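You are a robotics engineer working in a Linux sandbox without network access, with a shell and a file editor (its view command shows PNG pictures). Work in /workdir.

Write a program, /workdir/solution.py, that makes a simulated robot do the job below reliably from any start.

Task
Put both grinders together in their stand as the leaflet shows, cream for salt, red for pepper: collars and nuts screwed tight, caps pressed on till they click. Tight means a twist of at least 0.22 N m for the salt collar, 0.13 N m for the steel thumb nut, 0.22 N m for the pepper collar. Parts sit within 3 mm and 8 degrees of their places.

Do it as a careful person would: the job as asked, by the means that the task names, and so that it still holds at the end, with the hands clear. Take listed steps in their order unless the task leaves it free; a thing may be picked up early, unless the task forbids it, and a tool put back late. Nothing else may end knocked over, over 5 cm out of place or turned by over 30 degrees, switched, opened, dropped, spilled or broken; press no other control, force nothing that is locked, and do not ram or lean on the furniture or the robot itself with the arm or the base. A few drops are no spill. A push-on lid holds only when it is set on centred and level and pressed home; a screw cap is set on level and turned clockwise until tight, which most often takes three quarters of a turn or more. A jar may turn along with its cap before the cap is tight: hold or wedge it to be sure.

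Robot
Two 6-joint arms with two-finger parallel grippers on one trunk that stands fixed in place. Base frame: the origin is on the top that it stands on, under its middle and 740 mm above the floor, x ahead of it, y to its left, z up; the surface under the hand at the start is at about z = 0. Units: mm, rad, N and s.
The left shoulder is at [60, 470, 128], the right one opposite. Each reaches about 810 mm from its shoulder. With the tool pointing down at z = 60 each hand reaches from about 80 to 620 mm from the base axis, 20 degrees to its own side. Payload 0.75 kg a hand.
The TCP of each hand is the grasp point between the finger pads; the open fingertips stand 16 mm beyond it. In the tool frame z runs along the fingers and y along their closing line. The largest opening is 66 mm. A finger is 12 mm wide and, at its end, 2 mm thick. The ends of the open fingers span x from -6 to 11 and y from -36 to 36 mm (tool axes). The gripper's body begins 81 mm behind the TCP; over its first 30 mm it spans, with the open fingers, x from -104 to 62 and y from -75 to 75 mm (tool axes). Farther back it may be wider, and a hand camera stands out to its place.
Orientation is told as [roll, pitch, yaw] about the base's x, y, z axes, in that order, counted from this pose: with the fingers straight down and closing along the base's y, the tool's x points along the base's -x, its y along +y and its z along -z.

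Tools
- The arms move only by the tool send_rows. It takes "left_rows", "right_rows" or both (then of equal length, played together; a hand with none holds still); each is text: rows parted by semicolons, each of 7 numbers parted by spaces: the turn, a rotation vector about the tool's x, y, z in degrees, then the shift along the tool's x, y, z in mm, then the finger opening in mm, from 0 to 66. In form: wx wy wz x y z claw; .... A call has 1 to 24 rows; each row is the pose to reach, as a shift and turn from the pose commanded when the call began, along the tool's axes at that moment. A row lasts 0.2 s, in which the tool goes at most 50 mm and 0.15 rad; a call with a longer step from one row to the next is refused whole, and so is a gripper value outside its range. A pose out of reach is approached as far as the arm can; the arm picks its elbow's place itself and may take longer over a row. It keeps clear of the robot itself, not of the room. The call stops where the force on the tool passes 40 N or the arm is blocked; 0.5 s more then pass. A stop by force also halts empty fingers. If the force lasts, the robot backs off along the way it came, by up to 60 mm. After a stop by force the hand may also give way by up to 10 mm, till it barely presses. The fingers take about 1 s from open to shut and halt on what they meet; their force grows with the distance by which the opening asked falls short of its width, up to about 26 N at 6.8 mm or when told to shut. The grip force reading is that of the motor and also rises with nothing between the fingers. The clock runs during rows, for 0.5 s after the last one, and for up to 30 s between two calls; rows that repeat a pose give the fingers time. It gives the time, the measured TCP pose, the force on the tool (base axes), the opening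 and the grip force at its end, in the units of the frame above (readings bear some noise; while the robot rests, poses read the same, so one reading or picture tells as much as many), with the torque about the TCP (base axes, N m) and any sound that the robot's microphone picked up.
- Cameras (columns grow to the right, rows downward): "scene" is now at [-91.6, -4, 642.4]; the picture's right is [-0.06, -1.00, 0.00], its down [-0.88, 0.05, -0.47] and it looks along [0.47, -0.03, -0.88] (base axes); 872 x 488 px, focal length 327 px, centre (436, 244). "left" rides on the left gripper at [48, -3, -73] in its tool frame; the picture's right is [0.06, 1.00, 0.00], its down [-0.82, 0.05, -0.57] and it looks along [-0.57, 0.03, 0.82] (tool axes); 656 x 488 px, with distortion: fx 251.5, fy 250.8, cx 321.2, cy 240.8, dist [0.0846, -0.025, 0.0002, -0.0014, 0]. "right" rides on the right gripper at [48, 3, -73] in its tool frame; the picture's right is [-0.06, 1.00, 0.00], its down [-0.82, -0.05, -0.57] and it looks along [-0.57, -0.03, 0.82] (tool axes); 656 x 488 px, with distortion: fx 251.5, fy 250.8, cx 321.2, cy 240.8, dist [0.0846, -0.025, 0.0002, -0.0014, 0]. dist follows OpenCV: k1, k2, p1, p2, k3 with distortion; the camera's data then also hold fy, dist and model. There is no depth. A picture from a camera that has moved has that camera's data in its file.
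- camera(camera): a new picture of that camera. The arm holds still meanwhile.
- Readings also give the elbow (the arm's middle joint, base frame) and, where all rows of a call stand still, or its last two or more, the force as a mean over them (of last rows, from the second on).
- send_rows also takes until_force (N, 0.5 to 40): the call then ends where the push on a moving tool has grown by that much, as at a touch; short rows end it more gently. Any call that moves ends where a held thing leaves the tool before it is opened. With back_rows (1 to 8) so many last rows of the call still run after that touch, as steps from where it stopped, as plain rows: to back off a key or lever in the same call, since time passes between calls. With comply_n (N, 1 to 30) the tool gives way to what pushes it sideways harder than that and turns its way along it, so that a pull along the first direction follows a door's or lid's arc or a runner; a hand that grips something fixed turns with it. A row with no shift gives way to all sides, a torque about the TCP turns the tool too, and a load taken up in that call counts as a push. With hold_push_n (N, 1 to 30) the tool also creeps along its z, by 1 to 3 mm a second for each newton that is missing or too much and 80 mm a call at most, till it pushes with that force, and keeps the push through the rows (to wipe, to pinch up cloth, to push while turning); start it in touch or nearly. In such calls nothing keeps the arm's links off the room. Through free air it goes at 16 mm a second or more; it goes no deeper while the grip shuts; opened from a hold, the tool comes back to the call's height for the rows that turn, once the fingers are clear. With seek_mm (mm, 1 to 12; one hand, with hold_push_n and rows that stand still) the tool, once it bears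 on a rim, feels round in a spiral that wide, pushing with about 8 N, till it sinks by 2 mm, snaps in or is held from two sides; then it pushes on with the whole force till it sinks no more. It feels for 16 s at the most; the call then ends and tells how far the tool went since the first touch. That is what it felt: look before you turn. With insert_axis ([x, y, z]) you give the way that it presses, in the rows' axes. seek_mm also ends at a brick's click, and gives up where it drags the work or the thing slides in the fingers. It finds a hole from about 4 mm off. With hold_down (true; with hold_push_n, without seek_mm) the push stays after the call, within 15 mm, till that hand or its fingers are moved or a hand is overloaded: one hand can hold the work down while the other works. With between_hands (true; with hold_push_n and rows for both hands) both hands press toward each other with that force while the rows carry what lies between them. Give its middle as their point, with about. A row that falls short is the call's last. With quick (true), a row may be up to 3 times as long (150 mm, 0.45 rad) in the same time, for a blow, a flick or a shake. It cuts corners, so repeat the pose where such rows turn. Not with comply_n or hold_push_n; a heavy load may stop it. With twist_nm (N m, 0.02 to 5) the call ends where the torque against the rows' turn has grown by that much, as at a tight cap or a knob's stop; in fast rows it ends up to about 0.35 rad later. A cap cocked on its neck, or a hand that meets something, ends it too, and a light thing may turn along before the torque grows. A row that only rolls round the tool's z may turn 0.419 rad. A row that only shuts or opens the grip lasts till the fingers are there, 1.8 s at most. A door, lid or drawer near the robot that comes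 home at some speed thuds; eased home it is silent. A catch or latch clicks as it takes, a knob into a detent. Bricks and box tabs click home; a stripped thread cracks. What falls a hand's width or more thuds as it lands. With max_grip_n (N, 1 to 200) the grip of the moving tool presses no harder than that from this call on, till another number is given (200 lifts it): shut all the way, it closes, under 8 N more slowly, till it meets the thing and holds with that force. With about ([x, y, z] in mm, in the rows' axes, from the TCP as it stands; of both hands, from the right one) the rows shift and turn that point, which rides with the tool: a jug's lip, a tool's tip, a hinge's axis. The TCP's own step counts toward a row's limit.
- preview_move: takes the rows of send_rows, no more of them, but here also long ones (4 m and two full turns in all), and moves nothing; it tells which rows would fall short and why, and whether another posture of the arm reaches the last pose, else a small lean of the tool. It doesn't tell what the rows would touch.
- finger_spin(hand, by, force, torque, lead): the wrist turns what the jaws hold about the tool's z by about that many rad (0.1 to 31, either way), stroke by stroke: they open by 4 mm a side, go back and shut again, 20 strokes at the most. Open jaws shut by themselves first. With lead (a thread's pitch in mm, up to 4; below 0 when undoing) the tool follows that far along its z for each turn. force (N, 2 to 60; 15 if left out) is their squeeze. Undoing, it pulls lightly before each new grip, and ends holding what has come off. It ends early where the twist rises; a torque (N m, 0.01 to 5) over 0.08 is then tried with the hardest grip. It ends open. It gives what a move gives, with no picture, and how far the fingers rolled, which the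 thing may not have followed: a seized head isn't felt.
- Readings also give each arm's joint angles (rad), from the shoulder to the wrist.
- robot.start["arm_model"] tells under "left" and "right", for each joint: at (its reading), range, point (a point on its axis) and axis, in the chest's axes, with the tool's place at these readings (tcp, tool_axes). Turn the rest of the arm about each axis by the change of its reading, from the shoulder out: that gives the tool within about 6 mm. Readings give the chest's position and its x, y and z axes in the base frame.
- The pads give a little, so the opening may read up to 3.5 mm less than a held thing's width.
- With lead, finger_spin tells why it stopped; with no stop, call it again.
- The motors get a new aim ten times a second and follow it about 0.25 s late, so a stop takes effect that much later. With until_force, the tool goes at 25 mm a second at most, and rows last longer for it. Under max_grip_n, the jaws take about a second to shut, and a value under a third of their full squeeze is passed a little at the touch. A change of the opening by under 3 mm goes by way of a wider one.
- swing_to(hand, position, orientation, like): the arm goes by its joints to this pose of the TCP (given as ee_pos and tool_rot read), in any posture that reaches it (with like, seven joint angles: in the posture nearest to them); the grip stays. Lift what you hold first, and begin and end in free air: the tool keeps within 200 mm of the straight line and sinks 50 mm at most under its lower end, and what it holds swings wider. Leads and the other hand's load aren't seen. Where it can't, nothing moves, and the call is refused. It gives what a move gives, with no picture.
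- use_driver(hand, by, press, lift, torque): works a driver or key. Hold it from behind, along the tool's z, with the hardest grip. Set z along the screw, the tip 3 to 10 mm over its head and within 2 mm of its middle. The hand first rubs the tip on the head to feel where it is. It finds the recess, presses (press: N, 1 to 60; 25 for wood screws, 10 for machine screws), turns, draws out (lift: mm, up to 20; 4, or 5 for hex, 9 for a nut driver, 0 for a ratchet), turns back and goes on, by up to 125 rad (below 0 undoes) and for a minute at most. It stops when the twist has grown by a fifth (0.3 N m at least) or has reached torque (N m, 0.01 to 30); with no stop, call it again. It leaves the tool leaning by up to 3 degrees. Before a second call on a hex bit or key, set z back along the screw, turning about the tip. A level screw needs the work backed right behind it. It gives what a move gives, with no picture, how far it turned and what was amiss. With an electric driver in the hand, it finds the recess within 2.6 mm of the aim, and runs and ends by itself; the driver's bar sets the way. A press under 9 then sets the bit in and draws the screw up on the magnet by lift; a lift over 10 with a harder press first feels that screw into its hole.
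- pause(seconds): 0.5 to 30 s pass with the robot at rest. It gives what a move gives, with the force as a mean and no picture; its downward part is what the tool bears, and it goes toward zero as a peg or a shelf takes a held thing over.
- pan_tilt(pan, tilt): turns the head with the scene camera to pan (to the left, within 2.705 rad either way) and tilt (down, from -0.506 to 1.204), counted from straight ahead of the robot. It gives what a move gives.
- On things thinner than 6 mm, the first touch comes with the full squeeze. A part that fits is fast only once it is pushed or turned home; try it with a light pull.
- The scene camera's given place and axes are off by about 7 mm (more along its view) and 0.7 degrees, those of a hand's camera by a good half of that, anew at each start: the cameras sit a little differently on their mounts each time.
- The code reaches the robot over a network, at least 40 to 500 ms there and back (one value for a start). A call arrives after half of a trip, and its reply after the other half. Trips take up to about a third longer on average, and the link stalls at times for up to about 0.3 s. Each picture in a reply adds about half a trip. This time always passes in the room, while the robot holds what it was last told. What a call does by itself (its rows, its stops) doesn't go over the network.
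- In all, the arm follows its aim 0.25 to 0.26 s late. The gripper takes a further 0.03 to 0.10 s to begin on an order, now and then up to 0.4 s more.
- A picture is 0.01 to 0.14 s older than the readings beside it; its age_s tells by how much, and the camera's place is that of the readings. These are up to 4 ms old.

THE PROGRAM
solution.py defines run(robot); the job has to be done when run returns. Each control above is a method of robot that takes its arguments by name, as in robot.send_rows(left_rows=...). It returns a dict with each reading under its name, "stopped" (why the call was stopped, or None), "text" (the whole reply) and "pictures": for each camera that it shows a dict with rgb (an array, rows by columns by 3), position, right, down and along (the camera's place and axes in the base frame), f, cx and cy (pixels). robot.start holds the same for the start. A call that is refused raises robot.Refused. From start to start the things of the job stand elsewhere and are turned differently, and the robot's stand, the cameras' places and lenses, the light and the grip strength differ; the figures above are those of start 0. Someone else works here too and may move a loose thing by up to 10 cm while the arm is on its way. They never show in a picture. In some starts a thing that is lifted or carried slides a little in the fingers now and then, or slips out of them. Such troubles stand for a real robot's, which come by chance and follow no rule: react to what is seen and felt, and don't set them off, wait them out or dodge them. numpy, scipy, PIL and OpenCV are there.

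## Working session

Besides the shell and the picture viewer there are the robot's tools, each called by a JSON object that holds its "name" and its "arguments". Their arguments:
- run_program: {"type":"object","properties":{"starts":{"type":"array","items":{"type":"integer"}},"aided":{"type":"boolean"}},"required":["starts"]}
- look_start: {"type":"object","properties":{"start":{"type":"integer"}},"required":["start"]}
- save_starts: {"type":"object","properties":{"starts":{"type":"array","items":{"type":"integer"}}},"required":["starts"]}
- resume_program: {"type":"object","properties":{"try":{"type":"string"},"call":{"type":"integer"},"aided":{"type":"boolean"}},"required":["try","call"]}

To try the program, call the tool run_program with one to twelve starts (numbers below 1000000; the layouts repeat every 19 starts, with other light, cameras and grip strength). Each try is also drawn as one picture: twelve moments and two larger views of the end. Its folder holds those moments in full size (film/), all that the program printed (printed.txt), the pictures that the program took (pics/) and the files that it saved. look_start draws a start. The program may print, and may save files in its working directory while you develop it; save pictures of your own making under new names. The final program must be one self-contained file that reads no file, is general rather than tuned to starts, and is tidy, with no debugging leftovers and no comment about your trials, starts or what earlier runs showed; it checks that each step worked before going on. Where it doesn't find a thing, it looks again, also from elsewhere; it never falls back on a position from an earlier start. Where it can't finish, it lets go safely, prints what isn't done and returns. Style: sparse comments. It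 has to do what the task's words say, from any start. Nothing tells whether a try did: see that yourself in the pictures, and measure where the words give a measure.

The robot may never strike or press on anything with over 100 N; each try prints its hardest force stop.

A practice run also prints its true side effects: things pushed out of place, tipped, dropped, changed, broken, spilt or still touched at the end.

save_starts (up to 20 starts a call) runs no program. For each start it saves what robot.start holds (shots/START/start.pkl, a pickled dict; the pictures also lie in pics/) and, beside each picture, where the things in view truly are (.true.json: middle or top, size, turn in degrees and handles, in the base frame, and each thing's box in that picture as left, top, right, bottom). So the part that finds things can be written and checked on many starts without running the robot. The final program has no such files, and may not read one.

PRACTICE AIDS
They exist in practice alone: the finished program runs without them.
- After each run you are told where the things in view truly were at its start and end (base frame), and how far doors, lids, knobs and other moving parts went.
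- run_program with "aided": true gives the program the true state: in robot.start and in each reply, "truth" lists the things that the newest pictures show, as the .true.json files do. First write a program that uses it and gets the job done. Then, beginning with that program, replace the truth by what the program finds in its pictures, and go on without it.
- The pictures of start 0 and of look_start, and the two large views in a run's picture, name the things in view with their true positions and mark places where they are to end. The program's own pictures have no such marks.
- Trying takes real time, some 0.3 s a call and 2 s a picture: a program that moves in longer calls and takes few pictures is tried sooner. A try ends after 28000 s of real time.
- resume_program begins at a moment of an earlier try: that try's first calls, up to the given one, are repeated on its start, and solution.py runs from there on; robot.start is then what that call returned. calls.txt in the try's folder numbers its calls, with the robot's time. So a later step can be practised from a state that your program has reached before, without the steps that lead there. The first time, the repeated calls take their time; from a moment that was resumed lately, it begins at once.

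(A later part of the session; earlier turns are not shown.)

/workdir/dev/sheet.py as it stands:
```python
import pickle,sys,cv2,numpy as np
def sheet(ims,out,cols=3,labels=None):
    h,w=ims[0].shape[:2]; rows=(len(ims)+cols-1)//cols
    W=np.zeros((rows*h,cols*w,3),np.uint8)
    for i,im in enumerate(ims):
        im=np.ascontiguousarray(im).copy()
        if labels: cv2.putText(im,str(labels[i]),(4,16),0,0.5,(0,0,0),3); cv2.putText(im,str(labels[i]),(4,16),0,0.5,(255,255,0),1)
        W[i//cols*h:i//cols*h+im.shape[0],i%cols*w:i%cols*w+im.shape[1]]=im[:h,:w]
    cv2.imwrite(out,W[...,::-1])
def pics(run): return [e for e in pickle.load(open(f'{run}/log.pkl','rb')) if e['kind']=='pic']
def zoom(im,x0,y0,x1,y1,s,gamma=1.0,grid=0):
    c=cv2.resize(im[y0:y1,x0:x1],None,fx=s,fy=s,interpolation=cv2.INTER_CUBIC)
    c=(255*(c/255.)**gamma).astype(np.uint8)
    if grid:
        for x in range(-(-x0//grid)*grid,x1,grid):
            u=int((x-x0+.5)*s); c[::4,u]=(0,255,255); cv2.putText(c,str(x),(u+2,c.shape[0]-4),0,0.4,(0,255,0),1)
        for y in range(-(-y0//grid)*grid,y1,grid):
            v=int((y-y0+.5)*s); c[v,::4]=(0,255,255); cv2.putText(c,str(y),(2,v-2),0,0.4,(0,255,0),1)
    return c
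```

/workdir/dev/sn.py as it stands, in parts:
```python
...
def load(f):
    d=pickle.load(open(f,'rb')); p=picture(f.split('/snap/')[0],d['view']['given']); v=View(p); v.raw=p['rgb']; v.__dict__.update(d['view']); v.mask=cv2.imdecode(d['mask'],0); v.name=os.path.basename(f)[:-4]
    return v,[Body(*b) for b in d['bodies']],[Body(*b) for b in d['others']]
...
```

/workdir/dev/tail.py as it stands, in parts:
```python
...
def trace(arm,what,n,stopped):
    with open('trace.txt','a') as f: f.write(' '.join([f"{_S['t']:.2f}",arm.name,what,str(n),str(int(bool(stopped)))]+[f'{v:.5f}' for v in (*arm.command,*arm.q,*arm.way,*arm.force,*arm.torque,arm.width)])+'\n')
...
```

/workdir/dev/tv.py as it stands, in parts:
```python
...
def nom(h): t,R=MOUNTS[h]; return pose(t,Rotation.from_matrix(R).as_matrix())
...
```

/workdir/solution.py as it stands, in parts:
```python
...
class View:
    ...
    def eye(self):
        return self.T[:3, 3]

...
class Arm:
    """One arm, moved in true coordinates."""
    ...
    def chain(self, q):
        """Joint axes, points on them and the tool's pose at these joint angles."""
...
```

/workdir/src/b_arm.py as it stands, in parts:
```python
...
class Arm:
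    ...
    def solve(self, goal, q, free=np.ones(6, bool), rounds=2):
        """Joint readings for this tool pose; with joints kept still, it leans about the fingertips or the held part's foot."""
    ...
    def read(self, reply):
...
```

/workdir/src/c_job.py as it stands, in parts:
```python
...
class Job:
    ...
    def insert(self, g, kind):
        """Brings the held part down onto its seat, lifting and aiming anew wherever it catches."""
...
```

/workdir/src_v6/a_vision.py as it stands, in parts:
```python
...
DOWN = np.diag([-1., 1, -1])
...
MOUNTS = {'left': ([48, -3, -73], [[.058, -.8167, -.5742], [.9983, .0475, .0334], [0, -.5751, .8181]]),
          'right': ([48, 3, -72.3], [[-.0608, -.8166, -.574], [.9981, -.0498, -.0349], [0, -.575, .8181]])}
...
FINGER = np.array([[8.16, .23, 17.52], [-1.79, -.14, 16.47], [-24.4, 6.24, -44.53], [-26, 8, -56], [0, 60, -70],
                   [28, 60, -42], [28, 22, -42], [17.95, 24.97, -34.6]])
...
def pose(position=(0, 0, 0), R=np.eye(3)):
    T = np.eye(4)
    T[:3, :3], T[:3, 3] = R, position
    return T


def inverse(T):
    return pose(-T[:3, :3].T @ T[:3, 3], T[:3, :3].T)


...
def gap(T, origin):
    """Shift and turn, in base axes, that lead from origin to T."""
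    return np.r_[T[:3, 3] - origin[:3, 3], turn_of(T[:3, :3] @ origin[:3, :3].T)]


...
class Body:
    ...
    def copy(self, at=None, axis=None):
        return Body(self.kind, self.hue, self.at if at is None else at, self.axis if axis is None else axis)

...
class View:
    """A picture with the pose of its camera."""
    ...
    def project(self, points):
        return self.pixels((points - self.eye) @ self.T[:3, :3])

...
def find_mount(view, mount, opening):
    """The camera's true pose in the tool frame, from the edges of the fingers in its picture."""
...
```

```bash
cd /workdir; grep -v -E "  bear|preview" runs/027_start77/notes.txt | awk '$1>=117 && $1<=256' | grep -v -E "^[0-9]+ +go.*F \[ ?-?[0-9.]+ +-?[0-9.]+ +-?[0-3]\.[0-9]\]" | cut -c1-200 | head -90; echo; for f in runs/02[047]_*/notes.txt; do echo "${f:5:11} $(grep ' mount ' $f | cut -d' ' -f3- | sed 's/ *-\?0\.0 *-\?0\.0 *-\?0\.0\]/]/' | tr '\n' ' ') | $(grep 'peck jar' $f | awk '{print $(NF-2)}' | tr '\n' ' ' | cut -c1-50)"; done
```

```text
119 measure salt jar [-0.2 -0.1 -0.4] ax[0.1 0.0] 0.60 group 0.53 [ 2.4  0.0 -4.0] seat 0
122 CK saltjar
124 pick pepper jar [ 249.8 -359.3    4.0] [-0.2 -0.0 -0.8] 0.57 yaw -0.00 lean 0.00
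129 gripped 51.10 miss [-0.1 -0.2  0.9] seen [ 0.3 -0.8 -0.6] in hand [ 4.4 -0.1 58.1] 0.72
133 inspect far 51.10 in hand [ 4.3 -0.1 58.1] ax[-0.0  0.0] 0.63 target [ 0.4 -0.1  0.0] 0.57
136 inspect near 51.10 in hand [ 4.5 -0.1 58.1] ax[-0.1  0.1] 0.63 target [-0.6 -0.1 -0.0] 0.34
136    off [ 2.6 -0.0  0.0] 19.04 probe 0
137    off [-2.8  0.6  0.0] 21.13 probe 0
138    off [-0.6 -0.2  0.0] 20.12 probe 0
139    foot [-2.7 -0.2 14.6] for 13 F -0.90
140    foot [-1.7  0.1 11.3] for 9 F 0.70
142   go [-0.7  0.2  3.3  0.0 -0.1  0.1] dq [-0.3 -5.2 -4.0  3.0  8.5 -3.0] F [-1.2  1.4  4.1] 1
142    foot [-0.5  0.2  3.3] for 0 F 4.10
143   go [-0.6  0.2  6.1  0.3 -0.4  0.1] dq [  0.9 -13.3  -1.6  -0.2   7.1  -1.5] F [-2.6 -3.2 18.1] 1
143    foot [-0.1  0.5  3.1] for -3 F 18.10
143 peck jar [-0.1  0.5  3.1] rest 0
148 measure pepper jar [-1.3  0.0 -1.4] ax[ 1.1 -0.4] 0.31 group 0.36 [ 1.6 -0.8 -4.8] seat 0
151 measure pepper jar [-0.2 -0.1 -0.7] ax[0.3 0.2] 0.49 group 0.44 [ 0.8  1.6 -3.2] seat 0
154 CK pepperjar
156 pick salt seal [156.1 316.4  11.0] [ 0.5 -0.5  0.6] 0.89 yaw -0.00 lean 0.00
161 gripped 46.30 miss [-0.4  0.4  0.1] seen [0.3 0.7 1.1] in hand [ 3.1  0.0 13.6] 0.78
165 inspect far 46.30 in hand [ 3.0  0.0 13.4] ax[ 0.1 -1.2] 0.87 target [ 0.5 -0.6  0.1] 0.63
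168 inspect near 46.30 in hand [ 3.1 -0.0 17.3] ax[-0.1 -0.4] 0.85 target [0.1 0.0 0.2] 0.70
168    off [ 1.0 -0.4  0.0] 78.71 probe 0
169    off [-0.5 -0.2 -0.0] 78.25 probe 0
170    foot [-1.9  0.9 73.9] for 74 F 0.20
171    foot [-2.0  0.7 70.3] for 70 F -0.50
172    foot [-0.3 -1.4 64.7] for 63 F 2.20
173   go [-0.6 -1.3  2.5 -0.3 -0.1  0.2] dq [-0.4 -1.0 -7.2  5.6  5.1 -0.2] F [-0.3  1.7 11.3] 1
173    foot [-0.6 -1.4 62.5] for 60 F 11.30
173 peck seal [-0.6 -1.4 62.5] rest 63
178 measure salt seal [ 0.4 -0.4 62.6] ax[-2.1  1.7] 0.82 group 0.62 [ 0.0 -0.8 -1.6] seat 62
181 CK saltseal
187 pick pepper seal [ 155.0 -359.1   11.0] [-0.4  0.0 -0.3] 0.90 yaw 0.79 lean 0.00
191 gripped 48.10 miss [ 0.3 -0.0  0.3] seen [ 0.6 -0.5 -0.3] in hand [ 5.9  0.0 14.9] 0.80
195 inspect far 47.90 in hand [ 5.8  0.0 15.1] ax[ 0.5 -0.6] 0.77 target [ 0.1 -0.6  0.0] 0.59
198 inspect near 47.90 in hand [ 5.8  0.0 15.1] ax[ 0.4 -0.4] 0.73 target [ 0.1 -0.1 -0.1] 0.54
198    off [ 2.3 -0.1 -0.0] 78.97 probe 0
200    off [-1.8  1.5 -0.0] 82.29 probe 0
201    off [ 0.0  0.2 -0.0] 82.06 probe 0
202   go [ 0.3  0.8  3.8 -0.9  0.5 -0.5] dq [-0.1 -6.8 -3.5 -1.8  1.7 -1.5] F [-2.3 -3.0  5.0] 3
202    foot [ 0.2  0.6 77.9] for 74 F 5.00
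203   go [-0.1  0.7  5.1 -1.2  0.7 -0.5] dq [  0.3 -11.8  -0.5   1.0   1.0  -1.0] F [-2.1 -2.8  9.8] 1
203    foot [-0.3  0.4 75.2] for 70 F 9.80
203 peck seal [-0.3  0.4 75.2] rest 63
205 inspect near 47.90 in hand [ 5.9  0.1 15.9] ax[-22.7  -0.3] 0.70 target [ 1.5 -1.3 -0.0] 0.39
205    off [ 3.1  1.5 -0.0] 77.55 probe 0.80
207    off [-2.3  1.5 -0.0] 80.97 probe 0.80
209    off [ 0.4 -0.3 -0.0] 80.87 probe 0.80
210   go [ 6.1  0.9  4.2 -0.7 23.7  0.0] dq [  0.2 -11.0  -1.8   1.3  -1.1  -1.2] F [-0.6 -0.1  6.6] 4
210    foot [-0.8  0.7 77.5] for 72.20 F 6.60
210 peck seal [-0.8  0.7 77.5] rest 63
213 inspect near 47.90 in hand [ 5.9 -0.1 16.2] ax[-22.0  -0.6] 0.65 target [0.4 1.2 0.3] 0.49
213    off [ 3.5 -1.5  0.2] 80.83 probe 0
215    off [-2.7 -0.1  0.2] 81.25 probe 0
216    off [-1.0 -0.1  0.2] 81.91 probe 0
218    foot [-0.0  0.3 77.5] for 74 F 3.80
219   go [-1.1  0.3  3.1 -0.5 -1.5  0.7] dq [ 2.9 -6.2 -0.7 -3.4  1.7  4.1] F [-1.1 -1.4  7.0] 1
219    foot [-0.6  0.1 73.1] for 70 F 7.00
219 peck seal [-0.6  0.1 73.1] rest 63
221 inspect near 47.90 in hand [ 6.0 -0.2 16.0] ax[-42.4  -0.8] 0.75 target [-0.2 -0.1  0.4] 0.51
221    off [ 3.2 -0.3  0.5] 77.01 probe 0.80
223    off [-1.0 -0.1  0.5] 78.43 probe 0.80
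225    off [-1.3 -0.9  0.5] 78.54 probe 0.80
228   go [ 8.0 -0.0  5.9 -0.1 25.0 -0.1] dq [-0.5 -8.7 -0.1 -3.3 -1.5 -4.6] F [-1.2 -2.5  5.1] 4
228    foot [ 0.8 -0.1 74.2] for 70.14 F 5.10
230   go [ 8.2  0.9  9.6 -0.5 24.7  0.2] dq [  2.8 -13.7  -4.8  -6.3   3.7  -2.6] F [-2.9 -5.1 15.6] 4
230    foot [ 1.1  0.8 73.8] for 66.14 F 15.60
230 peck seal [ 1.1  0.8 73.8] rest 63
232 inspect near 47.90 in hand [ 5.7 -0.2 16.5] ax[-44.4  -0.9] 0.70 target [0.9 0.6 0.2] 0.38
232    off [ 5.4 -0.4  1.0] 78.53 probe 0.80
234    off [0.8 0.5 1.0] 77.76 probe 0.80
234    off [-0.3  0.3  1.0] 76.84 probe 0.80
237    foot [-1.4 -0.3 70.3] for 70.83 F 0.70
238    foot [-1.7 -0.3 67.4] for 66.83 F 3.50
239   go [-0.7  2.0  4.2  0.3  0.1  0.4] dq [  1.2  -8.0  -5.6   2.7  -0.1 -10.9] F [-1.8 -4.0  6.2] 1
239    foot [-0.8  2.1 67.1] for 63 F 6.20
239 peck seal [-0.8  2.1 67.1] rest 63
241 inspect near 47.90 in hand [ 5.7 -0.2 16.4] ax[-44.3  -0.7] 0.76 target [0.3 0.8 0.6] 0.40
241    off [3.8 0.4 1.5] 72.95 probe 1.40
242    off [-0.3  0.2  1.5] 70.57 probe 1.40
244    off [-1.7 -0.3  1.5] 68.64 probe 1.40
245    foot [-2.0  0.1 67.0] for 64.15 F 3.50
246   go [-1.6  0.8  6.6 -0.2 -0.2  0.0] dq [  2.5 -12.2  -0.4  -9.8   3.1   1.7] F [-2.4 -3.7 12.0] 1
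246    foot [-1.6  0.7 66.7] for 60.15 F 12.00
246 peck seal [-1.6  0.7 66.7] rest 63
252 measure pepper seal [ 0.2  0.1 62.3] ax[-1.4  0.4] 0.88 group 0.61 [-3.2  0.0 -2.4] seat 62
255 CK pepperseal

020_start13 [ 4.3  1.5 -4.9] 1.00 [ 1.6  1.1 -3.1] 0.98  | -1.3] 0.2] 
020_start14 [-3.7  1.1  5.1] 0.97 [-3.0 -0.1  0.1] 0.98  | -0.2] 0.7] 
020_start15 [-6.2 -8.3 11.5] 0.77 [ 1.6 -1.0 -6.4] 0.97  | 
020_start16 [ 2.9  1.1  0.7] 0.97 [ 4.4 -0.9 -6.4] 0.95  | -0.7] -0.0] 
020_start18 [ 3.6  0.7 -2.0] 0.98 [-1.9  0.9  0.3] 0.97  | 16.1] -0.1] 0.3] 
020_start19 [-2.9 -0.0  6.1] 1.00 [ 3.1  2.5 -0.6] 0.98  | -0.5] 0.5] 
020_start20 [ 5.2  3.9 -5.0] 0.99 [-5.0  0.8  5.6] 1.00  | -0.2] 0.0] 
020_start21 [ 4.5  0.5 -1.9] 1.00 [ 1.5  1.0 -2.2] 0.99  | -0.4] -0.0] 
020_start22 [ 1.6 -2.2 -4.0] 1.00 [-2.3 -2.9  2.3] 1.00  | -0.1] -0.1] 
020_start23 [ 5.1  3.3 -5.8] 0.99 [-5.1  1.3  3.8] 0.96  | 15.2] -0.9] 0.1] 
020_start24 [-0.1  5.2  2.7] 0.98 [-1.0  3.9 -5.8] 0.99  | -0.3] 15.5] 17.7] 0.1] 
020_start25 [ 3.3  1.9  0.5] 1.00 [ 0.5  1.4 -0.7] 0.95  | -0.1] 0.7] 
024_start56 [-2.9 -0.7  3.6] 0.99 [-5.8  3.6  2.2] 1.00  | -0.1] 0.0] 
024_start58 [-9.2  0.4  3.9] 0.98 [-0.4 -1.9 -3.9] 0.99  | 0.5] -0.2] 
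024_start59 [ 5.1  2.4 -1.6] 1.00 [ 0.5 -5.8  2.4] 0.99  | -0.0] -0.0] 
024_start60 [ 4.2  3.4 -1.7] 0.98 [ 1.5  0.2 -1.6] 1.00  | 15.1] -0.5] 0.3] 
024_start62 [-3.9  1.6 -1.4] 1.00 [0.8 1.6 3.2] 1.00  | -0.5] 0.1] 
024_start63 [ 1.4 -1.8 -3.0] 0.99 [-3.9  0.5  4.1] 0.97  | -0.9] 0.2] 
024_start65 [ 4.7  3.7 -3.5] 1.00 [-2.4 -2.1  4.5] 0.99  | -0.8] -0.1] 
024_start66 [ 1.3  1.8  2.2] 0.97 [-0.0  3.0  3.3] 0.99  | -0.2] 0.1] 
024_start69 [ 1.2 -1.0 -0.7] 1.00 [-0.1 -0.3 -1.0] 0.98  | -0.5] 17.5] 18.4] 18.2] 18.1] 18.2] 18.0] 18.1] 18
024_start71 [ 0.4 -1.4 -1.5] 0.98 [-0.1  4.8 -7.0] 0.95  | -0.5] 0.8] 
024_start72 [-1.1  1.0 -2.4] 0.99 [-3.7  1.1  7.5] 0.99  | -0.4] 0.0] 
024_start74 [ 1.3 -4.7  3.8] 0.99 [-0.1  1.7 -3.0] 0.99  | -0.5] 0.5] 
027_start75 [ 2.5  7.1 -1.4] 0.97 [-1.9  1.6 -7.4] 0.99  | -0.5] 0.7] 
027_start76 [-1.0 -4.5  8.8] 0.68 [-0.9  0.8  0.5] 0.96  | -4.0] 0.1] 
027_start77 [-2.7 -3.0 -0.6] 1.00 [ 6.4  3.4 -6.3] 0.97  | -0.2] 3.1] 
027_start80 [-0.3 -0.4 -3.5] 0.98 [ 7.0  1.7 -4.6] 1.00  | 17.9] -0.3] 0.3] 
027_start81 [ 3.4  1.0 -4.3] 0.98 [2.2 2.5 0.7] 1.00  | -0.2] -0.3] 
027_start83 [ 0.7  0.7  3.2] 0.99 [-0.9  0.2 -1.7] 0.99  | -0.3] -0.0] 
027_start86 [-4.4 -0.6  5.4] 0.99 [-8.7 -5.9  3.6] 0.70  | -0.2] 0.4] 
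027_start87 [-2.4 -2.2  1.0] 0.99 [ 4.4 -1.2 -4.0] 0.99  | 
027_start88 [-0.7 -1.6  4.1] 0.71 [10.2  0.4 -2.6] 0.97  | 14.3] -3.7] -0.5] 
027_start89 [ 1.4  3.6 -2.2] 0.99 [ 0.9  5.8 -2.0] 0.98  | -0.4] 0.2] 
027_start92 [-7.4 -0.2  4.4] 0.99 [ 5.1 -1.2 -8.0] 0.97  | -0.3] 1.4] 
027_start93 [-2.0  1.2 -4.1] 1.00 [-3.6 -0.2  1.7] 0.99  | -0.4] 0.6] 
```

```bash
cd /workdir; cat dev/sn.py; python3 - <<'E'
import sys; sys.path.insert(0,'dev')
from sn import *
import glob,pickle
np.set_printoptions(precision=2,suppress=True,linewidth=200)
tr=[l.split() for l in open('runs/027_start77/trace.txt')]
for f in sorted(glob.glob('runs/027_start77/snap/*_r_*'))[8:22]:
    d=pickle.load(open(f,'rb')); t=float(f.split('/')[-1][:6])
    last=[r for r in tr if r[1]=='right' and float(r[0])<=t][-2:]
    print(f.split('/')[-1],[(r[0],(np.array(r[11:17],float)-d['view']['q'])*1e3) for r in last])
E
```

```text
import sys,glob,json,os; sys.path.insert(0,'/workdir/dev'); os.chdir('/workdir')
from tv import *
_C={}
def picture(run,given):
    if run not in _C: _C[run]=[(f,json.load(open(f))) for f in sorted(glob.glob(run+'/pics/*.json')) if 'true' not in f]
    f,j=min(_C[run],key=lambda x:norm(np.array(x[1]['position'])-given[:3,3])+100*norm(np.array(x[1]['along'])-given[:3,2]))
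    return dict(j,rgb=cv2.imread(f[:-5]+'.png')[...,::-1].copy())
def load(f):
    d=pickle.load(open(f,'rb')); p=picture(f.split('/snap/')[0],d['view']['given']); v=View(p); v.raw=p['rgb']; v.__dict__.update(d['view']); v.mask=cv2.imdecode(d['mask'],0); v.name=os.path.basename(f)[:-4]
    return v,[Body(*b) for b in d['bodies']],[Body(*b) for b in d['others']]
def tile(v,B,O=(),size=480,dots=True):
    uv=np.concatenate([v.project(v.outline([b],clip=False)[0]) for b in B]) if B else np.array([[150,0],[500,350]]); uv=np.clip(uv,0,[655,400])
    c=(uv.min(0)+uv.max(0))/2; w=max((uv.max(0)-uv.min(0)).max()*1.15+20,90); s=size/w
    M=np.array([[-s,0,size/2+s*c[0]],[0,-s,size/2+s*c[1]]]); im=cv2.warpAffine(v.raw,M,(size,size),flags=cv2.INTER_CUBIC)
    im=(255*(im/255.)**.8).astype(np.uint8)
    for i,b in enumerate(B*dots):
        for u in v.project(v.outline([b],[o for o in list(B)+list(O) if o is not b],pitch=4)[0]): cv2.circle(im,tuple((M@[*u,1]).round().astype(int)),1,(0,255,0) if i==0 else (0,255,255),-1)
    return im
if __name__=='__main__':
    run=glob.glob(f'runs/{sys.argv[1]}*')[0]; F=sorted({f for p in sys.argv[2].split(',') for f in glob.glob(f'{run}/snap/*{p}*.pkl')})
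    if len(sys.argv)>3: F=F[slice(*[int(x) if x else None for x in sys.argv[3].split(':')])]
    L=[load(f) for f in F[:20]]; cols=4 if len(L)<=12 else 5
    sheet([tile(*x,size=1600//cols,dots='nodots' not in sys.argv) for x in L],'pics/a.png',cols,[x[0].name for x in L]); print(len(F))
0124.3_22_r_over_jar.pkl [('92.50', array([ 436.88, -111.88,  -99.69,   23.24,  198.86,  474.32])), ('124.30', array([  7.69, -11.5 ,  -1.39,   0.59,  14.31,   8.15]))]
0129.0_23_r_grip_jar.pkl [('127.30', array([ 11.97, -16.63,  -2.59,  -3.75,  23.42,  13.35])), ('129.00', array([  7.83, -16.59,   2.2 ,   0.43,  14.46,   7.94]))]
0132.6_24_r_far_jar.pkl [('129.00', array([-528.4 , -370.57,  779.93,    4.38, -406.67, -532.49])), ('132.60', array([ 6.97, -6.25, -0.4 , -0.43,  8.29,  5.96]))]
0135.7_25_r_near_jar.pkl [('134.70', array([ 11.36, -18.89,  -6.36,  -0.06,  20.25,   6.29])), ('135.70', array([ 6.61, -5.13, -3.79, -0.06, 10.61,  4.87]))]
0147.9_26_r_measure_jar.pkl [('146.60', array([  -0.61,   33.66,   64.35,   -7.37, -101.35,    1.97])), ('147.90', array([ 7.02, -5.72, -1.5 , -0.21,  7.98,  6.66]))]
0150.7_27_r_measure_jar.pkl [('147.90', array([  1.5 ,  -6.16,  40.08,   1.92, -35.85, 699.74])), ('150.70', array([  3.49, -10.06,   7.45,   0.54,   2.65,   5.37]))]
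0186.6_33_r_over_seal.pkl [('153.90', array([ 190.09,  251.25, -535.9 ,    4.4 ,  276.42,  966.19])), ('186.60', array([  5.67, -20.42,  -0.6 ,  -1.31,  21.69,   6.63]))]
0191.3_34_r_grip_seal.pkl [('189.40', array([  4.12, -23.6 ,   1.54,   2.15,  22.65, -23.53])), ('191.30', array([  5.19, -22.28,   1.12,  -0.31,  23.31,   4.16]))]
0195.3_35_r_far_seal.pkl [('191.30', array([-183.78, -579.49,  981.92,   -3.55, -393.34, -944.54])), ('195.30', array([ 7.23, -7.05, -0.22, -0.58,  7.92,  5.87]))]
0198.2_36_r_near_seal.pkl [('197.20', array([ 10.31, -22.62,  -1.45,  -2.11,  18.32,   5.54])), ('198.20', array([ 6.78, -7.12, -2.33, -1.66, 11.73,  5.09]))]
0205.3_37_r_near_seal.pkl [('204.30', array([  6.74,  -5.36, -15.84,  -0.56,  24.09,   7.23])), ('205.30', array([ 6.52, -5.32, -2.98,  0.3 ,  9.4 ,  6.98]))]
0213.2_38_r_near_seal.pkl [('212.20', array([  0.6 ,  -3.11, -25.04,  17.22,  30.35, -17.15])), ('213.20', array([ 8.02, -3.59, -1.63,  2.84,  8.63,  4.24]))]
0221.2_39_r_near_seal.pkl [('220.30', array([  7.86,  -1.43, -17.69,   1.35,  27.91, -12.07])), ('221.20', array([ 8.09, -3.62, -4.52,  2.44, 11.22,  2.93]))]
0232.1_40_r_near_seal.pkl [('231.10', array([  9.23, -15.15, -15.83,  21.81,  17.11, -24.41])), ('232.10', array([ 9.22, -2.5 ,  0.53,  4.72,  6.42,  2.84]))]
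```

```bash
cd /workdir; cat dev/tv.py | head -30; ls shots | tr '\n' ' '; python3 - <<'E'
import sys; sys.path.insert(0,'dev')
from sn import *
import glob,pickle
np.set_printoptions(precision=2,suppress=True,linewidth=200,floatmode='fixed')
for f in sorted(glob.glob('shots/*/start.pkl'),key=lambda s:int(s.split('/')[1])):
    s=pickle.load(open(f,'rb')); out=[]
    for n in('left','right'):
        p=s['pictures'][n]; C=pose(p['position'],Rotation.from_matrix(np.c_[p['right'],p['down'],p['along']]).as_matrix())
        T=pose(s[n+'_ee_pos'],Rotation.from_euler('xyz',s[n+'_tool_rot']).as_matrix()@DOWN)
        M=pose(MOUNTS[n][0],Rotation.from_matrix(MOUNTS[n][1]).as_matrix())
        out.append(gap(inverse(T)@C,M)*[1,1,1,1e3,1e3,1e3]); out.append(round(p['f'],1))
    print(f.split('/')[1],*out)
print(s['pictures']['left']['position'],s['pictures']['left']['right'],s['left_ee_pos'],s['left_tool_rot'])
E
```

```text
import os; os.environ['OPENBLAS_NUM_THREADS']='1'
import sys,time,pickle; sys.path.insert(0,'dev'); sys.path.insert(0,'src')
from a_vision import *
from sheet import *
np.set_printoptions(precision=2,suppress=True,linewidth=170)
def nom(h): t,R=MOUNTS[h]; return pose(t,Rotation.from_matrix(R).as_matrix())
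def overlay(v,bodies,s=2,others=()):
    im=cv2.resize(v.image,None,fx=s,fy=s,interpolation=cv2.INTER_CUBIC)
    for b in bodies:
        for u in v.project(v.outline([b],[o for o in list(bodies)+list(others) if o is not b])[0]): cv2.circle(im,tuple(((u+.5)*s).astype(int)),1,(0,255,0),-1)
    return im
if __name__=='__main__':
  import geo
  for r in (9,1,17):
    P=pics(f'runs/005_start{r}'); B=geo.scene(r)
    for h,s in (('left',1),('right',-1)):
        E=[e for e in P if e['cam']==h]; t=time.time()
        m,q=find_mount(View(E[0]['pic']),nom(h),66); print(r,h,gap(m,nom(h))*[1,1,1,57,57,57],q,geo.MOUNT[r,h][:3],round(time.time()-t,2))
        for e in [e for e in E if e['tag']=='tray' and e['p'][2]>150 and e['p'][0]>170][:2]:
            v=View(e['pic']); v.mask_fingers(m,66); v.T=v.given@inverse(nom(h))@m; t=time.time(); out=[]
            for k in ('jar','collar','head','seal','cap','ring','well'):
                hue={'jar':'salt' if s>0 else 'pepper','seal':'orange','ring':'grey','well':'wood'}.get(k,'cream' if s>0 else 'red')
                f=search([v],Body(k,hue),(0,-130 if s>0 else -450),(340,420 if s>0 else 100),[4])
                tr=[p for kk,p in B if kk==k]
                out.append(k+' '+' '.join(f'{sc:.2f}@{min(norm((b.at-p)[:2]) for p in tr):.0f}' for sc,b in f[:2]))
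            print('   ',' | '.join(out),round(time.time()-t,1),round(v.grain,2))
0 1 10 11 12 13 14 15 16 17 18 2 3 4 5 6 7 8 9 0 [-0.51 -0.71 -0.53 -1.87  1.19 -3.30] 251.5 [-0.44 -0.46  0.24 -2.03  1.31 -2.62] 251.5
1 [ 0.60 -0.46 -0.72  0.98 -0.62 -1.35] 251.5 [ 0.31 -0.06  0.46  2.13 -0.70 -0.13] 251.5
2 [-0.47 -0.55 -0.35 -0.30 -0.79 -2.51] 251.5 [-0.19 -0.52  0.36 -0.66 -0.28 -0.55] 251.5
3 [ 0.13  0.90 -0.24 -0.30 -0.28 -0.93] 251.5 [-0.24  0.49  0.17 -1.11  0.22  0.56] 251.5
4 [-2.25 -0.38  2.44 -0.19 -1.72 -3.13] 251.5 [-0.04 -0.71 -0.15 -0.18 -1.38 -1.66] 251.5
5 [ 0.07 -0.36 -0.28  0.27 -1.04 -3.94] 251.5 [-0.30 -0.17  0.05  0.98 -1.88 -2.81] 251.5
6 [-1.07  0.25 -0.46 -0.16  1.22 -1.90] 251.5 [-0.80 -0.31 -0.31 -0.49  0.50 -2.23] 251.5
7 [-0.65  0.95 -0.72  0.65  1.09 -1.19] 251.5 [-0.85  0.18  0.14 -0.28  0.87  1.29] 251.5
8 [-0.01 -0.04 -0.32 -1.79 -1.64 -1.69] 251.5 [ 0.09 -0.17  0.11 -0.91 -2.49 -1.16] 251.5
9 [ 0.95  0.39 -0.81 -0.88  0.53 -0.49] 251.5 [ 0.08  0.19  0.39 -1.67 -0.07  0.69] 251.5
10 [ 0.43  0.89 -0.13  0.67 -0.45 -0.37] 251.5 [ 0.01  0.53 -0.05  0.26 -0.93  0.99] 251.5
11 [ 0.20  0.88 -0.41  1.72  1.53 -1.21] 251.5 [-0.14  0.26  0.40  0.28  0.38 -1.06] 251.5
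12 [ 0.48  0.65 -0.64  0.48  0.31 -1.15] 251.5 [ 0.29 -0.12 -0.20 -0.30  0.05  0.25] 251.5
13 [ 0.10 -0.27 -0.53  0.61 -0.33 -1.54] 251.5 [ 0.25 -0.25  0.30  0.90 -1.95 -2.01] 251.5
14 [ 0.53 -0.16 -0.63  2.15  0.75 -0.79] 251.5 [ 0.22 -0.26  0.26  1.37  1.98 -0.46] 251.5
15 [ 0.19 -0.31 -0.54  2.62 -1.82 -2.90] 251.5 [-0.23 -0.57 -0.15  2.17 -1.13 -2.12] 251.5
16 [ 0.04  0.63 -0.22 -1.02 -1.77 -1.26] 251.5 [-0.03 -0.12 -0.14 -1.07 -0.72 -0.43] 251.5
17 [-0.51 -0.55 -0.73  0.97  0.79 -2.34] 251.5 [-0.33 -0.36  0.05 -0.17  0.24 -0.31] 251.5
18 [-0.80  0.05 -0.93  0.38  0.04 -1.37] 251.5 [-0.51 -0.40  0.19 -0.41  0.06 -1.72] 251.5
[240.70  15.30 285.80] [-0.05  1.00  0.02] [287.4, 19.2, 211.6] [0.016, 0.007, -0.005]
```

```bash
cd /workdir; cat > dev/gm.py <<'E'
import sys; sys.path.insert(0,'dev'); sys.path.insert(0,'.')
import glob,pickle,numpy as np
import solution as S
from solution import *
np.set_printoptions(precision=2,suppress=True,linewidth=200,floatmode='fixed')
class R: start=pickle.load(open('shots/0/start.pkl','rb'))
A={n:Arm(R,n) for n in('left','right')}
for run in sorted(sum([glob.glob(f'runs/{p}_start*') for p in sys.argv[1:]],[])):
    tr=[l.split() for l in open(run+'/trace.txt')]; out=[]
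    for n,arm in A.items():
        D=[]; rows=[r for r in tr if r[1]==n]
        for f in sorted(glob.glob(run+f'/snap/*_{n[0]}_*')):
            if 'survey' in f or 'find' in f: continue
            t=float(f.split('/')[-1][:6]); last=[r for r in rows if abs(float(r[0])-t)<.06]
            if not last: continue
            d=pickle.load(open(f,'rb'))
            D.append(gap(inverse(arm.chain(np.array(last[-1][11:17],float))[2])@arm.chain(d['view']['q'])[2],np.eye(4))*[1,1,1,1e3,1e3,1e3])
        if D: out+=[len(D),np.median(D,0),np.std(D,0)[:3]]
    print(run[5:],*out)
E
python3 dev/gm.py 020 024 027; grep -n "camera" runs/027_start77/calls.txt | head -2; cat runs/027_start77/pics/310_right.json
```

```text
020_start13 64 [ 0.27 -0.15 -0.45  0.84 -0.48 -2.51] [0.24 0.50 0.28] 74 [ 0.07 -0.02  0.16  0.65 -0.46 -1.69] [0.24 0.29 0.19]
020_start14 144 [ 0.52 -0.34 -0.49  1.76  0.84 -0.40] [0.26 0.52 0.35] 47 [ 0.29 -0.28  0.37  1.73  0.67  0.21] [0.22 0.23 0.21]
020_start15 3 [-0.18 -0.30 -0.50  1.38 -1.62 -2.85] [0.23 0.12 0.18]
020_start16 67 [-0.02  0.72 -0.39 -0.26 -0.55 -2.19] [0.43 0.18 0.18] 48 [-0.30  0.29 -0.01 -0.93 -0.72 -0.98] [0.21 0.16 0.15]
020_start18 69 [-0.76 -0.22 -0.39 -0.61  0.11 -2.09] [0.44 0.32 0.24] 52 [-0.50 -0.36  0.22 -0.56  0.03 -1.07] [0.25 0.23 0.24]
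020_start19 72 [-0.69  0.57 -0.34  0.90  0.39 -2.96] [0.24 0.40 0.34] 93 [-0.53 -0.06 -0.05  0.68  0.22 -2.16] [0.22 0.29 0.29]
020_start20 70 [-0.32 -0.35 -0.41 -0.55  0.75 -2.27] [0.48 0.25 0.18] 47 [-0.08 -0.41  0.19 -0.43  0.85 -1.43] [0.17 0.21 0.27]
020_start21 71 [-1.02 -0.13 -0.41 -0.50  0.61 -1.78] [0.50 0.45 0.40] 45 [-0.58 -0.42  0.41 -0.43  0.70 -0.68] [0.43 0.25 0.36]
020_start22 65 [ 0.19  0.62 -0.42 -0.49 -1.13 -1.33] [0.42 0.21 0.19] 49 [-0.09  0.31 -0.01 -1.33 -1.04 -0.48] [0.26 0.18 0.18]
020_start23 11 [-0.95  0.57 -0.30  0.01  0.26 -3.09] [0.22 0.15 0.19] 14 [-0.60 -0.04  0.16  0.28  0.49 -1.72] [0.12 0.20 0.25]
020_start24 66 [ 0.53  0.25 -0.47 -0.81  0.97 -1.24] [0.42 0.54 0.26] 48 [ 0.16  0.17  0.37 -0.55  1.20 -0.25] [0.27 0.25 0.30]
020_start25 67 [-0.58 -0.47 -0.50 -0.48  0.10 -2.33] [0.58 0.30 0.19] 51 [-0.12 -0.49  0.49 -0.62  0.02 -1.57] [0.27 0.22 0.33]
024_start56 179 [ 0.52 -0.06 -0.60 -0.84  0.36 -2.03] [0.43 0.56 0.22] 102 [-0.00  0.39  0.34 -0.49 -0.51 -1.25] [0.52 0.22 0.31]
024_start58 110 [ 1.43  0.61  0.20 -0.09  0.61 -2.13] [0.51 0.40 0.34] 126 [-0.64  0.29  0.19 -0.56  0.07 -2.10] [0.41 0.16 0.23]
024_start59 76 [ 0.19 -0.32 -0.35 -0.18  0.23 -2.91] [0.28 0.47 0.30] 78 [ 0.08 -0.15  0.15  0.03  0.01 -2.22] [0.23 0.29 0.30]
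024_start60 75 [-0.62 -0.49 -0.45  0.56  0.62 -2.11] [0.59 0.30 0.29] 78 [-0.31 -0.49  0.36  0.46  0.59 -1.12] [0.40 0.22 0.32]
024_start62 30 [ 0.07  0.82 -0.54 -0.27 -1.68 -1.20] [0.46 0.18 0.21] 29 [-0.49  0.29  0.20  0.05 -1.51 -0.06] [0.26 0.25 0.22]
024_start63 72 [-0.22 -0.59 -0.54  0.66 -1.84 -2.93] [0.56 0.39 0.38] 75 [ 0.03 -0.36  0.33  0.79 -1.41 -2.18] [0.27 0.34 0.40]
024_start65 75 [-0.66 -0.12 -0.30 -0.10  1.29 -3.12] [0.44 0.31 0.24] 76 [-0.46 -0.37  0.09 -0.01  0.96 -2.13] [0.33 0.20 0.30]
024_start66 74 [-0.14  0.89 -0.35 -0.84  0.55 -2.64] [0.50 0.29 0.21] 75 [-0.44  0.34  0.09 -0.63  0.00 -2.00] [0.36 0.31 0.23]
024_start69 77 [-0.92  0.85 -0.52 -0.99  0.60 -0.75] [0.35 0.59 0.26] 98 [-0.61  0.05  0.46 -0.90  0.53 -0.04] [0.31 0.35 0.23]
024_start71 73 [-0.22  0.89 -0.49  1.45  0.48 -2.30] [0.45 0.33 0.22] 73 [-0.50  0.14  0.31  1.47  0.30 -1.40] [0.34 0.26 0.18]
024_start72 75 [ 0.12 -0.31 -0.43  0.80 -0.76 -1.66] [0.29 0.41 0.21] 75 [ 0.04 -0.26  0.08  0.88 -0.57 -0.91] [0.22 0.29 0.22]
024_start74 80 [ 0.14  0.93 -0.52  0.39  0.62 -0.60] [0.57 0.34 0.25] 58 [-0.31  0.34  0.40  0.20  0.55  0.19] [0.41 0.22 0.25]
027_start75 72 [ 0.27 -0.25 -0.50  1.65 -1.30 -2.42] [0.28 0.47 0.27] 76 [ 0.93 -0.11  0.81  1.92 -1.36 -1.34] [0.27 0.25 0.27]
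027_start76 11 [ 0.48  0.42 -0.38  0.33  0.71 -0.18] [0.38 0.35 0.12] 5 [ 0.07  0.16 -0.02 -0.16 -0.33  0.07] [0.09 0.14 0.16]
027_start77 20 [-0.85  0.17 -0.33 -0.26 -0.41 -0.36] [0.28 0.37 0.21] 36 [-2.65 -0.47  3.16 -0.29 -0.66  0.15] [0.33 0.27 0.28]
027_start80 78 [-0.23 -0.44 -0.47 -0.54 -0.49 -1.44] [0.42 0.33 0.39] 77 [ 0.02 -0.38  0.13 -0.40 -0.50 -0.55] [0.23 0.31 0.29]
027_start81 79 [ 0.13 -0.52 -0.43 -0.99  1.04 -0.78] [0.39 0.51 0.37] 74 [ 0.14 -0.29  0.37 -1.24  0.68 -0.32] [0.26 0.35 0.34]
027_start83 75 [-0.64 -0.08 -0.30  0.15  1.64 -2.95] [0.35 0.32 0.22] 75 [-0.31 -0.37  0.13 -0.24  1.50 -1.90] [0.33 0.15 0.27]
027_start86 76 [-0.59  0.74 -0.28 -0.17  0.51 -2.69] [0.34 0.37 0.35] 79 [-0.49  0.03 -0.01 -0.07  0.22 -1.88] [0.32 0.30 0.25]
027_start87 5 [-0.05 -0.77 -0.34  0.08  0.01 -1.24] [0.21 0.38 0.22]
027_start88 23 [-0.90  0.62 -0.41  1.02 -0.16 -1.63] [0.35 0.37 0.21] 10 [-0.70 -0.06  0.15  1.42 -0.10 -0.63] [0.16 0.17 0.16]
027_start89 72 [ 0.14  0.80 -0.37 -0.05  1.28 -3.66] [0.50 0.28 0.29] 74 [-0.19  0.30  0.16  0.05  0.91 -2.64] [0.36 0.21 0.21]
027_start92 76 [-0.88 -0.25 -0.43 -0.07  0.86 -0.88] [0.45 0.34 0.24] 81 [-0.95 -0.52  0.88 -0.21  0.61 -0.10] [0.40 0.18 0.29]
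027_start93 83 [-0.31 -0.47 -0.38 -0.28  0.88 -0.39] [0.41 0.30 0.28] 74 [-0.05 -0.37  0.19 -0.44  0.43  0.22] [0.20 0.24 0.30]
2:2 2.6 s camera
4:4 5.3 s camera
{"position": [203.6, -287.6, 88.7], "right": [-0.2675, 0.9634, -0.0147], "down": [0.7769, 0.2247, 0.5882], "along": [0.57, 0.1459, -0.8086], "f": 251.5, "cx": 321.2, "cy": 240.8, "fy": 250.8, "dist": [0.0846, -0.025, 0.0002, -0.0014, 0], "model": "radial", "age_s": 0.041}
```

```bash
cd /workdir; grep -n "camera(" dev/*.py src_v1/*.py | cut -c1-220 | head; cat > dev/gm2.py <<'E'
exec(open('dev/gm.py').read().split('for run in')[0])
for run in sorted(sum([glob.glob(f'runs/{p}') for p in sys.argv[1:]],[])):
    tr=[l.split() for l in open(run+'/trace.txt')]
    for n,arm in A.items():
        M=[];b=[];W=[]; rows=[r for r in tr if r[1]==n]; tags=[]
        for f in sorted(glob.glob(run+f'/snap/*_{n[0]}_*')):
            if 'survey' in f or 'find' in f: continue
            t=float(f.split('/')[-1][:6]); last=[r for r in rows if abs(float(r[0])-t)<.06]
            if not last: continue
            d=pickle.load(open(f,'rb')); T=arm.chain(np.array(last[-1][11:17],float))[2]; V=arm.chain(d['view']['q'])[2]
            g=gap(V,T); M.append(np.c_[np.eye(3),T[:3,:3]]); b.append(g[:3]); W.append(g[3:]*1e3); tags.append(f[-20:])
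        if len(b)<10: continue
        M=np.concatenate(M); b=np.concatenate(b); x=np.linalg.solve(M.T@M+.05*np.eye(6),M.T@b); r=(b-M@x).reshape(-1,3)
        print(run[5:],n[0],'base',x[:3],'tool',x[3:],'res',r.std(0),abs(r).max(0),'rot',np.mean(W,0),np.std(W,0))
E
python3 dev/gm2.py '027_start7[57]' '027_start8[0136]' '027_start9*' 024_start58
```

```text
dev/lib0.py:37:        r=s.robot.camera(camera=cam or s.name); p=r['pictures'][cam or s.name]
src_v1/b_arm.py:101:        view = View(self.robot.camera(camera=self.name)['pictures'][self.name])
024_start58 l base [-0.73  0.35  0.39] tool [0.74 0.26 0.65] res [0.22 0.26 0.34] [1.19 1.16 1.72] rot [-0.02  0.75  2.24] [0.99 1.06 1.65]
024_start58 r base [-0.40  0.39 -0.19] tool [-0.30 -0.10  0.05] res [0.18 0.18 0.23] [0.75 0.53 1.02] rot [0.21 0.82 2.37] [0.79 0.63 1.51]
027_start75 l base [-0.52 -0.50  0.44] tool [-0.18  0.20 -0.00] res [0.16 0.19 0.24] [0.39 0.48 1.05] rot [-1.74 -1.64  2.60] [0.89 0.73 1.22]
027_start75 r base [-0.32 -0.14 -1.01] tool [ 0.68 -0.06 -0.21] res [0.20 0.18 0.21] [1.08 0.53 0.72] rot [-1.84 -1.90  1.60] [0.71 0.97 1.50]
027_start77 l base [0.60 0.06 0.32] tool [-0.38  0.19 -0.08] res [0.23 0.14 0.21] [0.65 0.28 0.61] rot [ 0.46 -0.46  0.62] [0.82 0.76 0.87]
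027_start77 r base [ 0.42  0.04 -1.02] tool [-2.41 -0.32  2.09] res [0.18 0.25 0.29] [0.46 0.59 0.94] rot [ 0.92 -0.33 -0.14] [0.88 0.78 1.35]
027_start80 l base [ 0.04 -0.75  0.65] tool [-0.23  0.19  0.23] res [0.18 0.19 0.30] [0.59 0.72 1.42] rot [ 0.75 -0.45  1.61] [0.77 0.71 1.33]
027_start80 r base [-0.19 -0.36 -0.88] tool [-0.25 -0.15 -0.70] res [0.15 0.21 0.23] [0.42 0.69 0.64] rot [ 0.77 -0.32  0.96] [0.81 0.74 1.79]
027_start81 l base [-0.38 -0.81  0.35] tool [-0.29  0.22 -0.03] res [0.21 0.22 0.31] [0.62 0.82 1.54] rot [0.84 1.29 1.07] [0.99 0.86 1.58]
027_start81 r base [-0.42 -0.35 -1.09] tool [-0.24 -0.12 -0.74] res [0.21 0.18 0.25] [0.81 0.49 0.72] rot [1.25 1.18 0.54] [0.72 0.89 1.65]
027_start83 l base [ 0.48 -0.32  0.23] tool [-0.28  0.29 -0.09] res [0.18 0.19 0.19] [0.59 0.58 0.58] rot [-0.61  1.95  2.98] [0.63 0.71 1.32]
027_start83 r base [ 0.17 -0.20 -0.98] tool [-0.25 -0.12 -0.81] res [0.19 0.16 0.23] [0.55 0.48 0.76] rot [-0.35  1.79  2.23] [0.69 0.75 1.33]
027_start86 l base [0.30 0.51 0.18] tool [-0.27  0.32 -0.07] res [0.24 0.21 0.34] [1.57 0.58 1.67] rot [-0.02  0.62  2.90] [0.89 0.81 1.49]
027_start86 r base [ 0.24  0.28 -0.90] tool [-0.24 -0.07 -0.86] res [0.24 0.22 0.25] [1.11 0.72 0.69] rot [-0.07  0.33  2.38] [0.73 0.79 1.79]
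027_start92 l base [ 0.69 -0.33  0.32] tool [-0.28  0.18 -0.09] res [0.17 0.18 0.20] [0.50 0.57 0.68] rot [-0.09  1.00  1.14] [0.81 0.79 1.78]
027_start92 r base [ 0.34 -0.38 -1.00] tool [-0.71 -0.14 -0.13] res [0.17 0.20 0.22] [0.68 0.73 0.88] rot [-0.29  0.73  0.31] [0.85 0.75 1.28]
027_start93 l base [ 0.11 -0.72  0.23] tool [-0.23  0.12 -0.13] res [0.18 0.18 0.24] [0.45 0.74 0.79] rot [0.18 0.97 0.51] [0.78 0.73 1.24]
027_start93 r base [-0.12 -0.39 -0.90] tool [-0.25 -0.15 -0.70] res [0.13 0.13 0.18] [0.43 0.44 0.53] rot [ 0.37  0.78 -0.06] [0.66 0.68 1.37]
```

```bash
cd /workdir; sed -n 25,45p dev/lib0.py; grep -l "camera" runs/00*/printed.txt | head; grep -h -i -m3 "keys\|age_s" runs/00*/printed.txt | head -5 | cut -c1-600; ls runs | head -20
```

```text
            d=s.cR.T@(np.array(p)-s.cp); w=Rot.from_matrix(s.cR.T@R).as_rotvec()
            n=int(max(1,np.ceil(np.linalg.norm(d)/step),np.ceil(np.linalg.norm(w)/0.14)))
            rows=[list(np.degrees(w)*i/n)+list(d*i/n)+[s.open] for i in range(1,min(n,24-hold)+1)]
            r=s.rows(rows+rows[-1:]*hold,**k)
            if n<=24-hold or r['stopped']: return r
    def goto(s,p,R,it=1,**k):
        r=s.cmd(s.cp+np.array(p)-s.p,R@s.R.T@s.cR,**k)
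        for i in range(it): r=s.cmd(s.cp+np.array(p)-s.p,R@s.R.T@s.cR)
        return r
    def swing(s,p,R,**k):
        r=s.robot.swing_to(hand=s.name,position=list(map(float,p)),orientation=rpy(R).tolist(),**k); s.cp=np.array(p,float); s.cR=R; s.take(r); s.log('swing',r); return r
    def pic(s,tag='',cam=None):
        r=s.robot.camera(camera=cam or s.name); p=r['pictures'][cam or s.name]
        LOG.append(dict(kind='pic',tag=tag,hand=s.name,cam=cam or s.name,pic=p,p=s.p.copy(),R=s.R.copy(),q=s.q.copy(),w=s.w,truth=r.get('truth')))
        return p
def save(): pickle.dump(LOG,open('log.pkl','wb'))
dict_keys(['stopped', 'text', 'taken', 'pictures']) taken
dict_keys(['stopped', 'text', 'time', 'left_ee_pos', 'left_tool_rot', 'left_ft_force', 'left_torque', 'left_grip_width', 'left_grip_force', 'left_joint angles', 'left_elbow', 'right_ee_pos', 'right_tool_rot', 'right_ft_force', 'right_torque', 'right_grip_width', 'right_grip_force', 'right_joint angles', 'right_elbow', "left joints allow a turn about the tool's z of", 'chest position', 'chest axes', 'head pan, tilt', 'truth', 'pictures']) time: 5.5
002_start1
003_start2
004_start9
005_start1
005_start17
005_start9
006_start9
007_start1
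007_start17
007_start9
008_start12
008_start2
008_start5
008_start9
009_start5
010_start5
011_start5
012_start5
013_start5
014_start5
```

```bash
cd /workdir; cat > dev/fm.py <<'E'
import sys; sys.path.insert(0,'dev')
from sn import *
T=[];N=[]
for a in sys.argv[1:]:
    run,h=a.split(':'); f=sorted(glob.glob(f'runs/{run}/pics/00[1-9]_{h}.json'))[0]
    p=dict(json.load(open(f)),rgb=cv2.imread(f[:-5]+'.png')[...,::-1].copy()); v=View(p); t=time.time()
    m,q=find_mount(v,nom(h),66); print(a,gap(m,nom(h))*[1,1,1,57,57,57],q,time.time()-t)
    v.T=m; im=(255*(p['rgb']/255.)**.6).astype(np.uint8)
    for side in(-1,1):
        C=(FINGER+Y*33)*[1,side,1]
        for i,j in((0,1),(1,2),(0,7)):
            for u in v.project(np.linspace(C[i],C[j],15)): cv2.circle(im,tuple(u.round().astype(int)),1,(0,255,0),-1)
    T.append(im); N.append(a)
sheet(T,'pics/a.png',3,N)
E
python3 dev/fm.py 027_start76:left 027_start88:left 027_start86:right 020_start15:left 027_start87:left 027_start77:right; grep -H " mount " runs/0*/notes.txt | awk '$NF<.95'
```

```text
027_start76:left [-1.13 -4.54  8.95  0.04  0.42 -0.21] 0.6810344827586207 0.5601377487182617
027_start88:left [-0.7  -1.62  4.12 -0.05 -0.3   0.03] 0.7068965517241379 0.2859687805175781
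027_start86:right [-8.62 -5.94  3.43  0.04  0.   -0.51] 0.6896551724137931 0.33692121505737305
020_start15:left [-6.13 -8.32 11.36 -0.18 -0.25 -0.54] 0.7672413793103449 0.30106520652770996
027_start87:left [-2.49 -2.21  1.11  0.19  0.17  0.18] 1.0 0.3666222095489502
027_start77:right [ 6.38  3.38 -6.27  0.41 -0.03  0.18] 0.9741379310344828 0.29738783836364746
runs/017_start0/notes.txt:5 mount [-4.9  1.0  2.0  0.0  0.0 -0.0] 0.93
runs/020_start15/notes.txt:2 mount [-6.2 -8.3 11.5 -0.0 -0.0 -0.0] 0.77
runs/022_start53/notes.txt:2 mount [ 0.1 -1.7  6.4  0.0 -0.0  0.0] 0.66
runs/022_start53/notes.txt:4 mount [-9.1  2.7  7.2  0.0  0.0  0.0] 0.53
runs/022_start53/notes.txt:6 mount [-9.5  2.0  6.8  0.0  0.0 -0.0] 0.67
runs/022_start55/notes.txt:5 mount [-1.5 -1.3 -7.5  0.0 -0.0  0.0] 0.91
runs/027_start76/notes.txt:2 mount [-1.0 -4.5  8.8  0.0  0.0 -0.0] 0.68
runs/027_start86/notes.txt:6 mount [-8.7 -5.9  3.6  0.0  0.0 -0.0] 0.70
runs/027_start88/notes.txt:2 mount [-0.7 -1.6  4.1 -0.0 -0.0  0.0] 0.71
```

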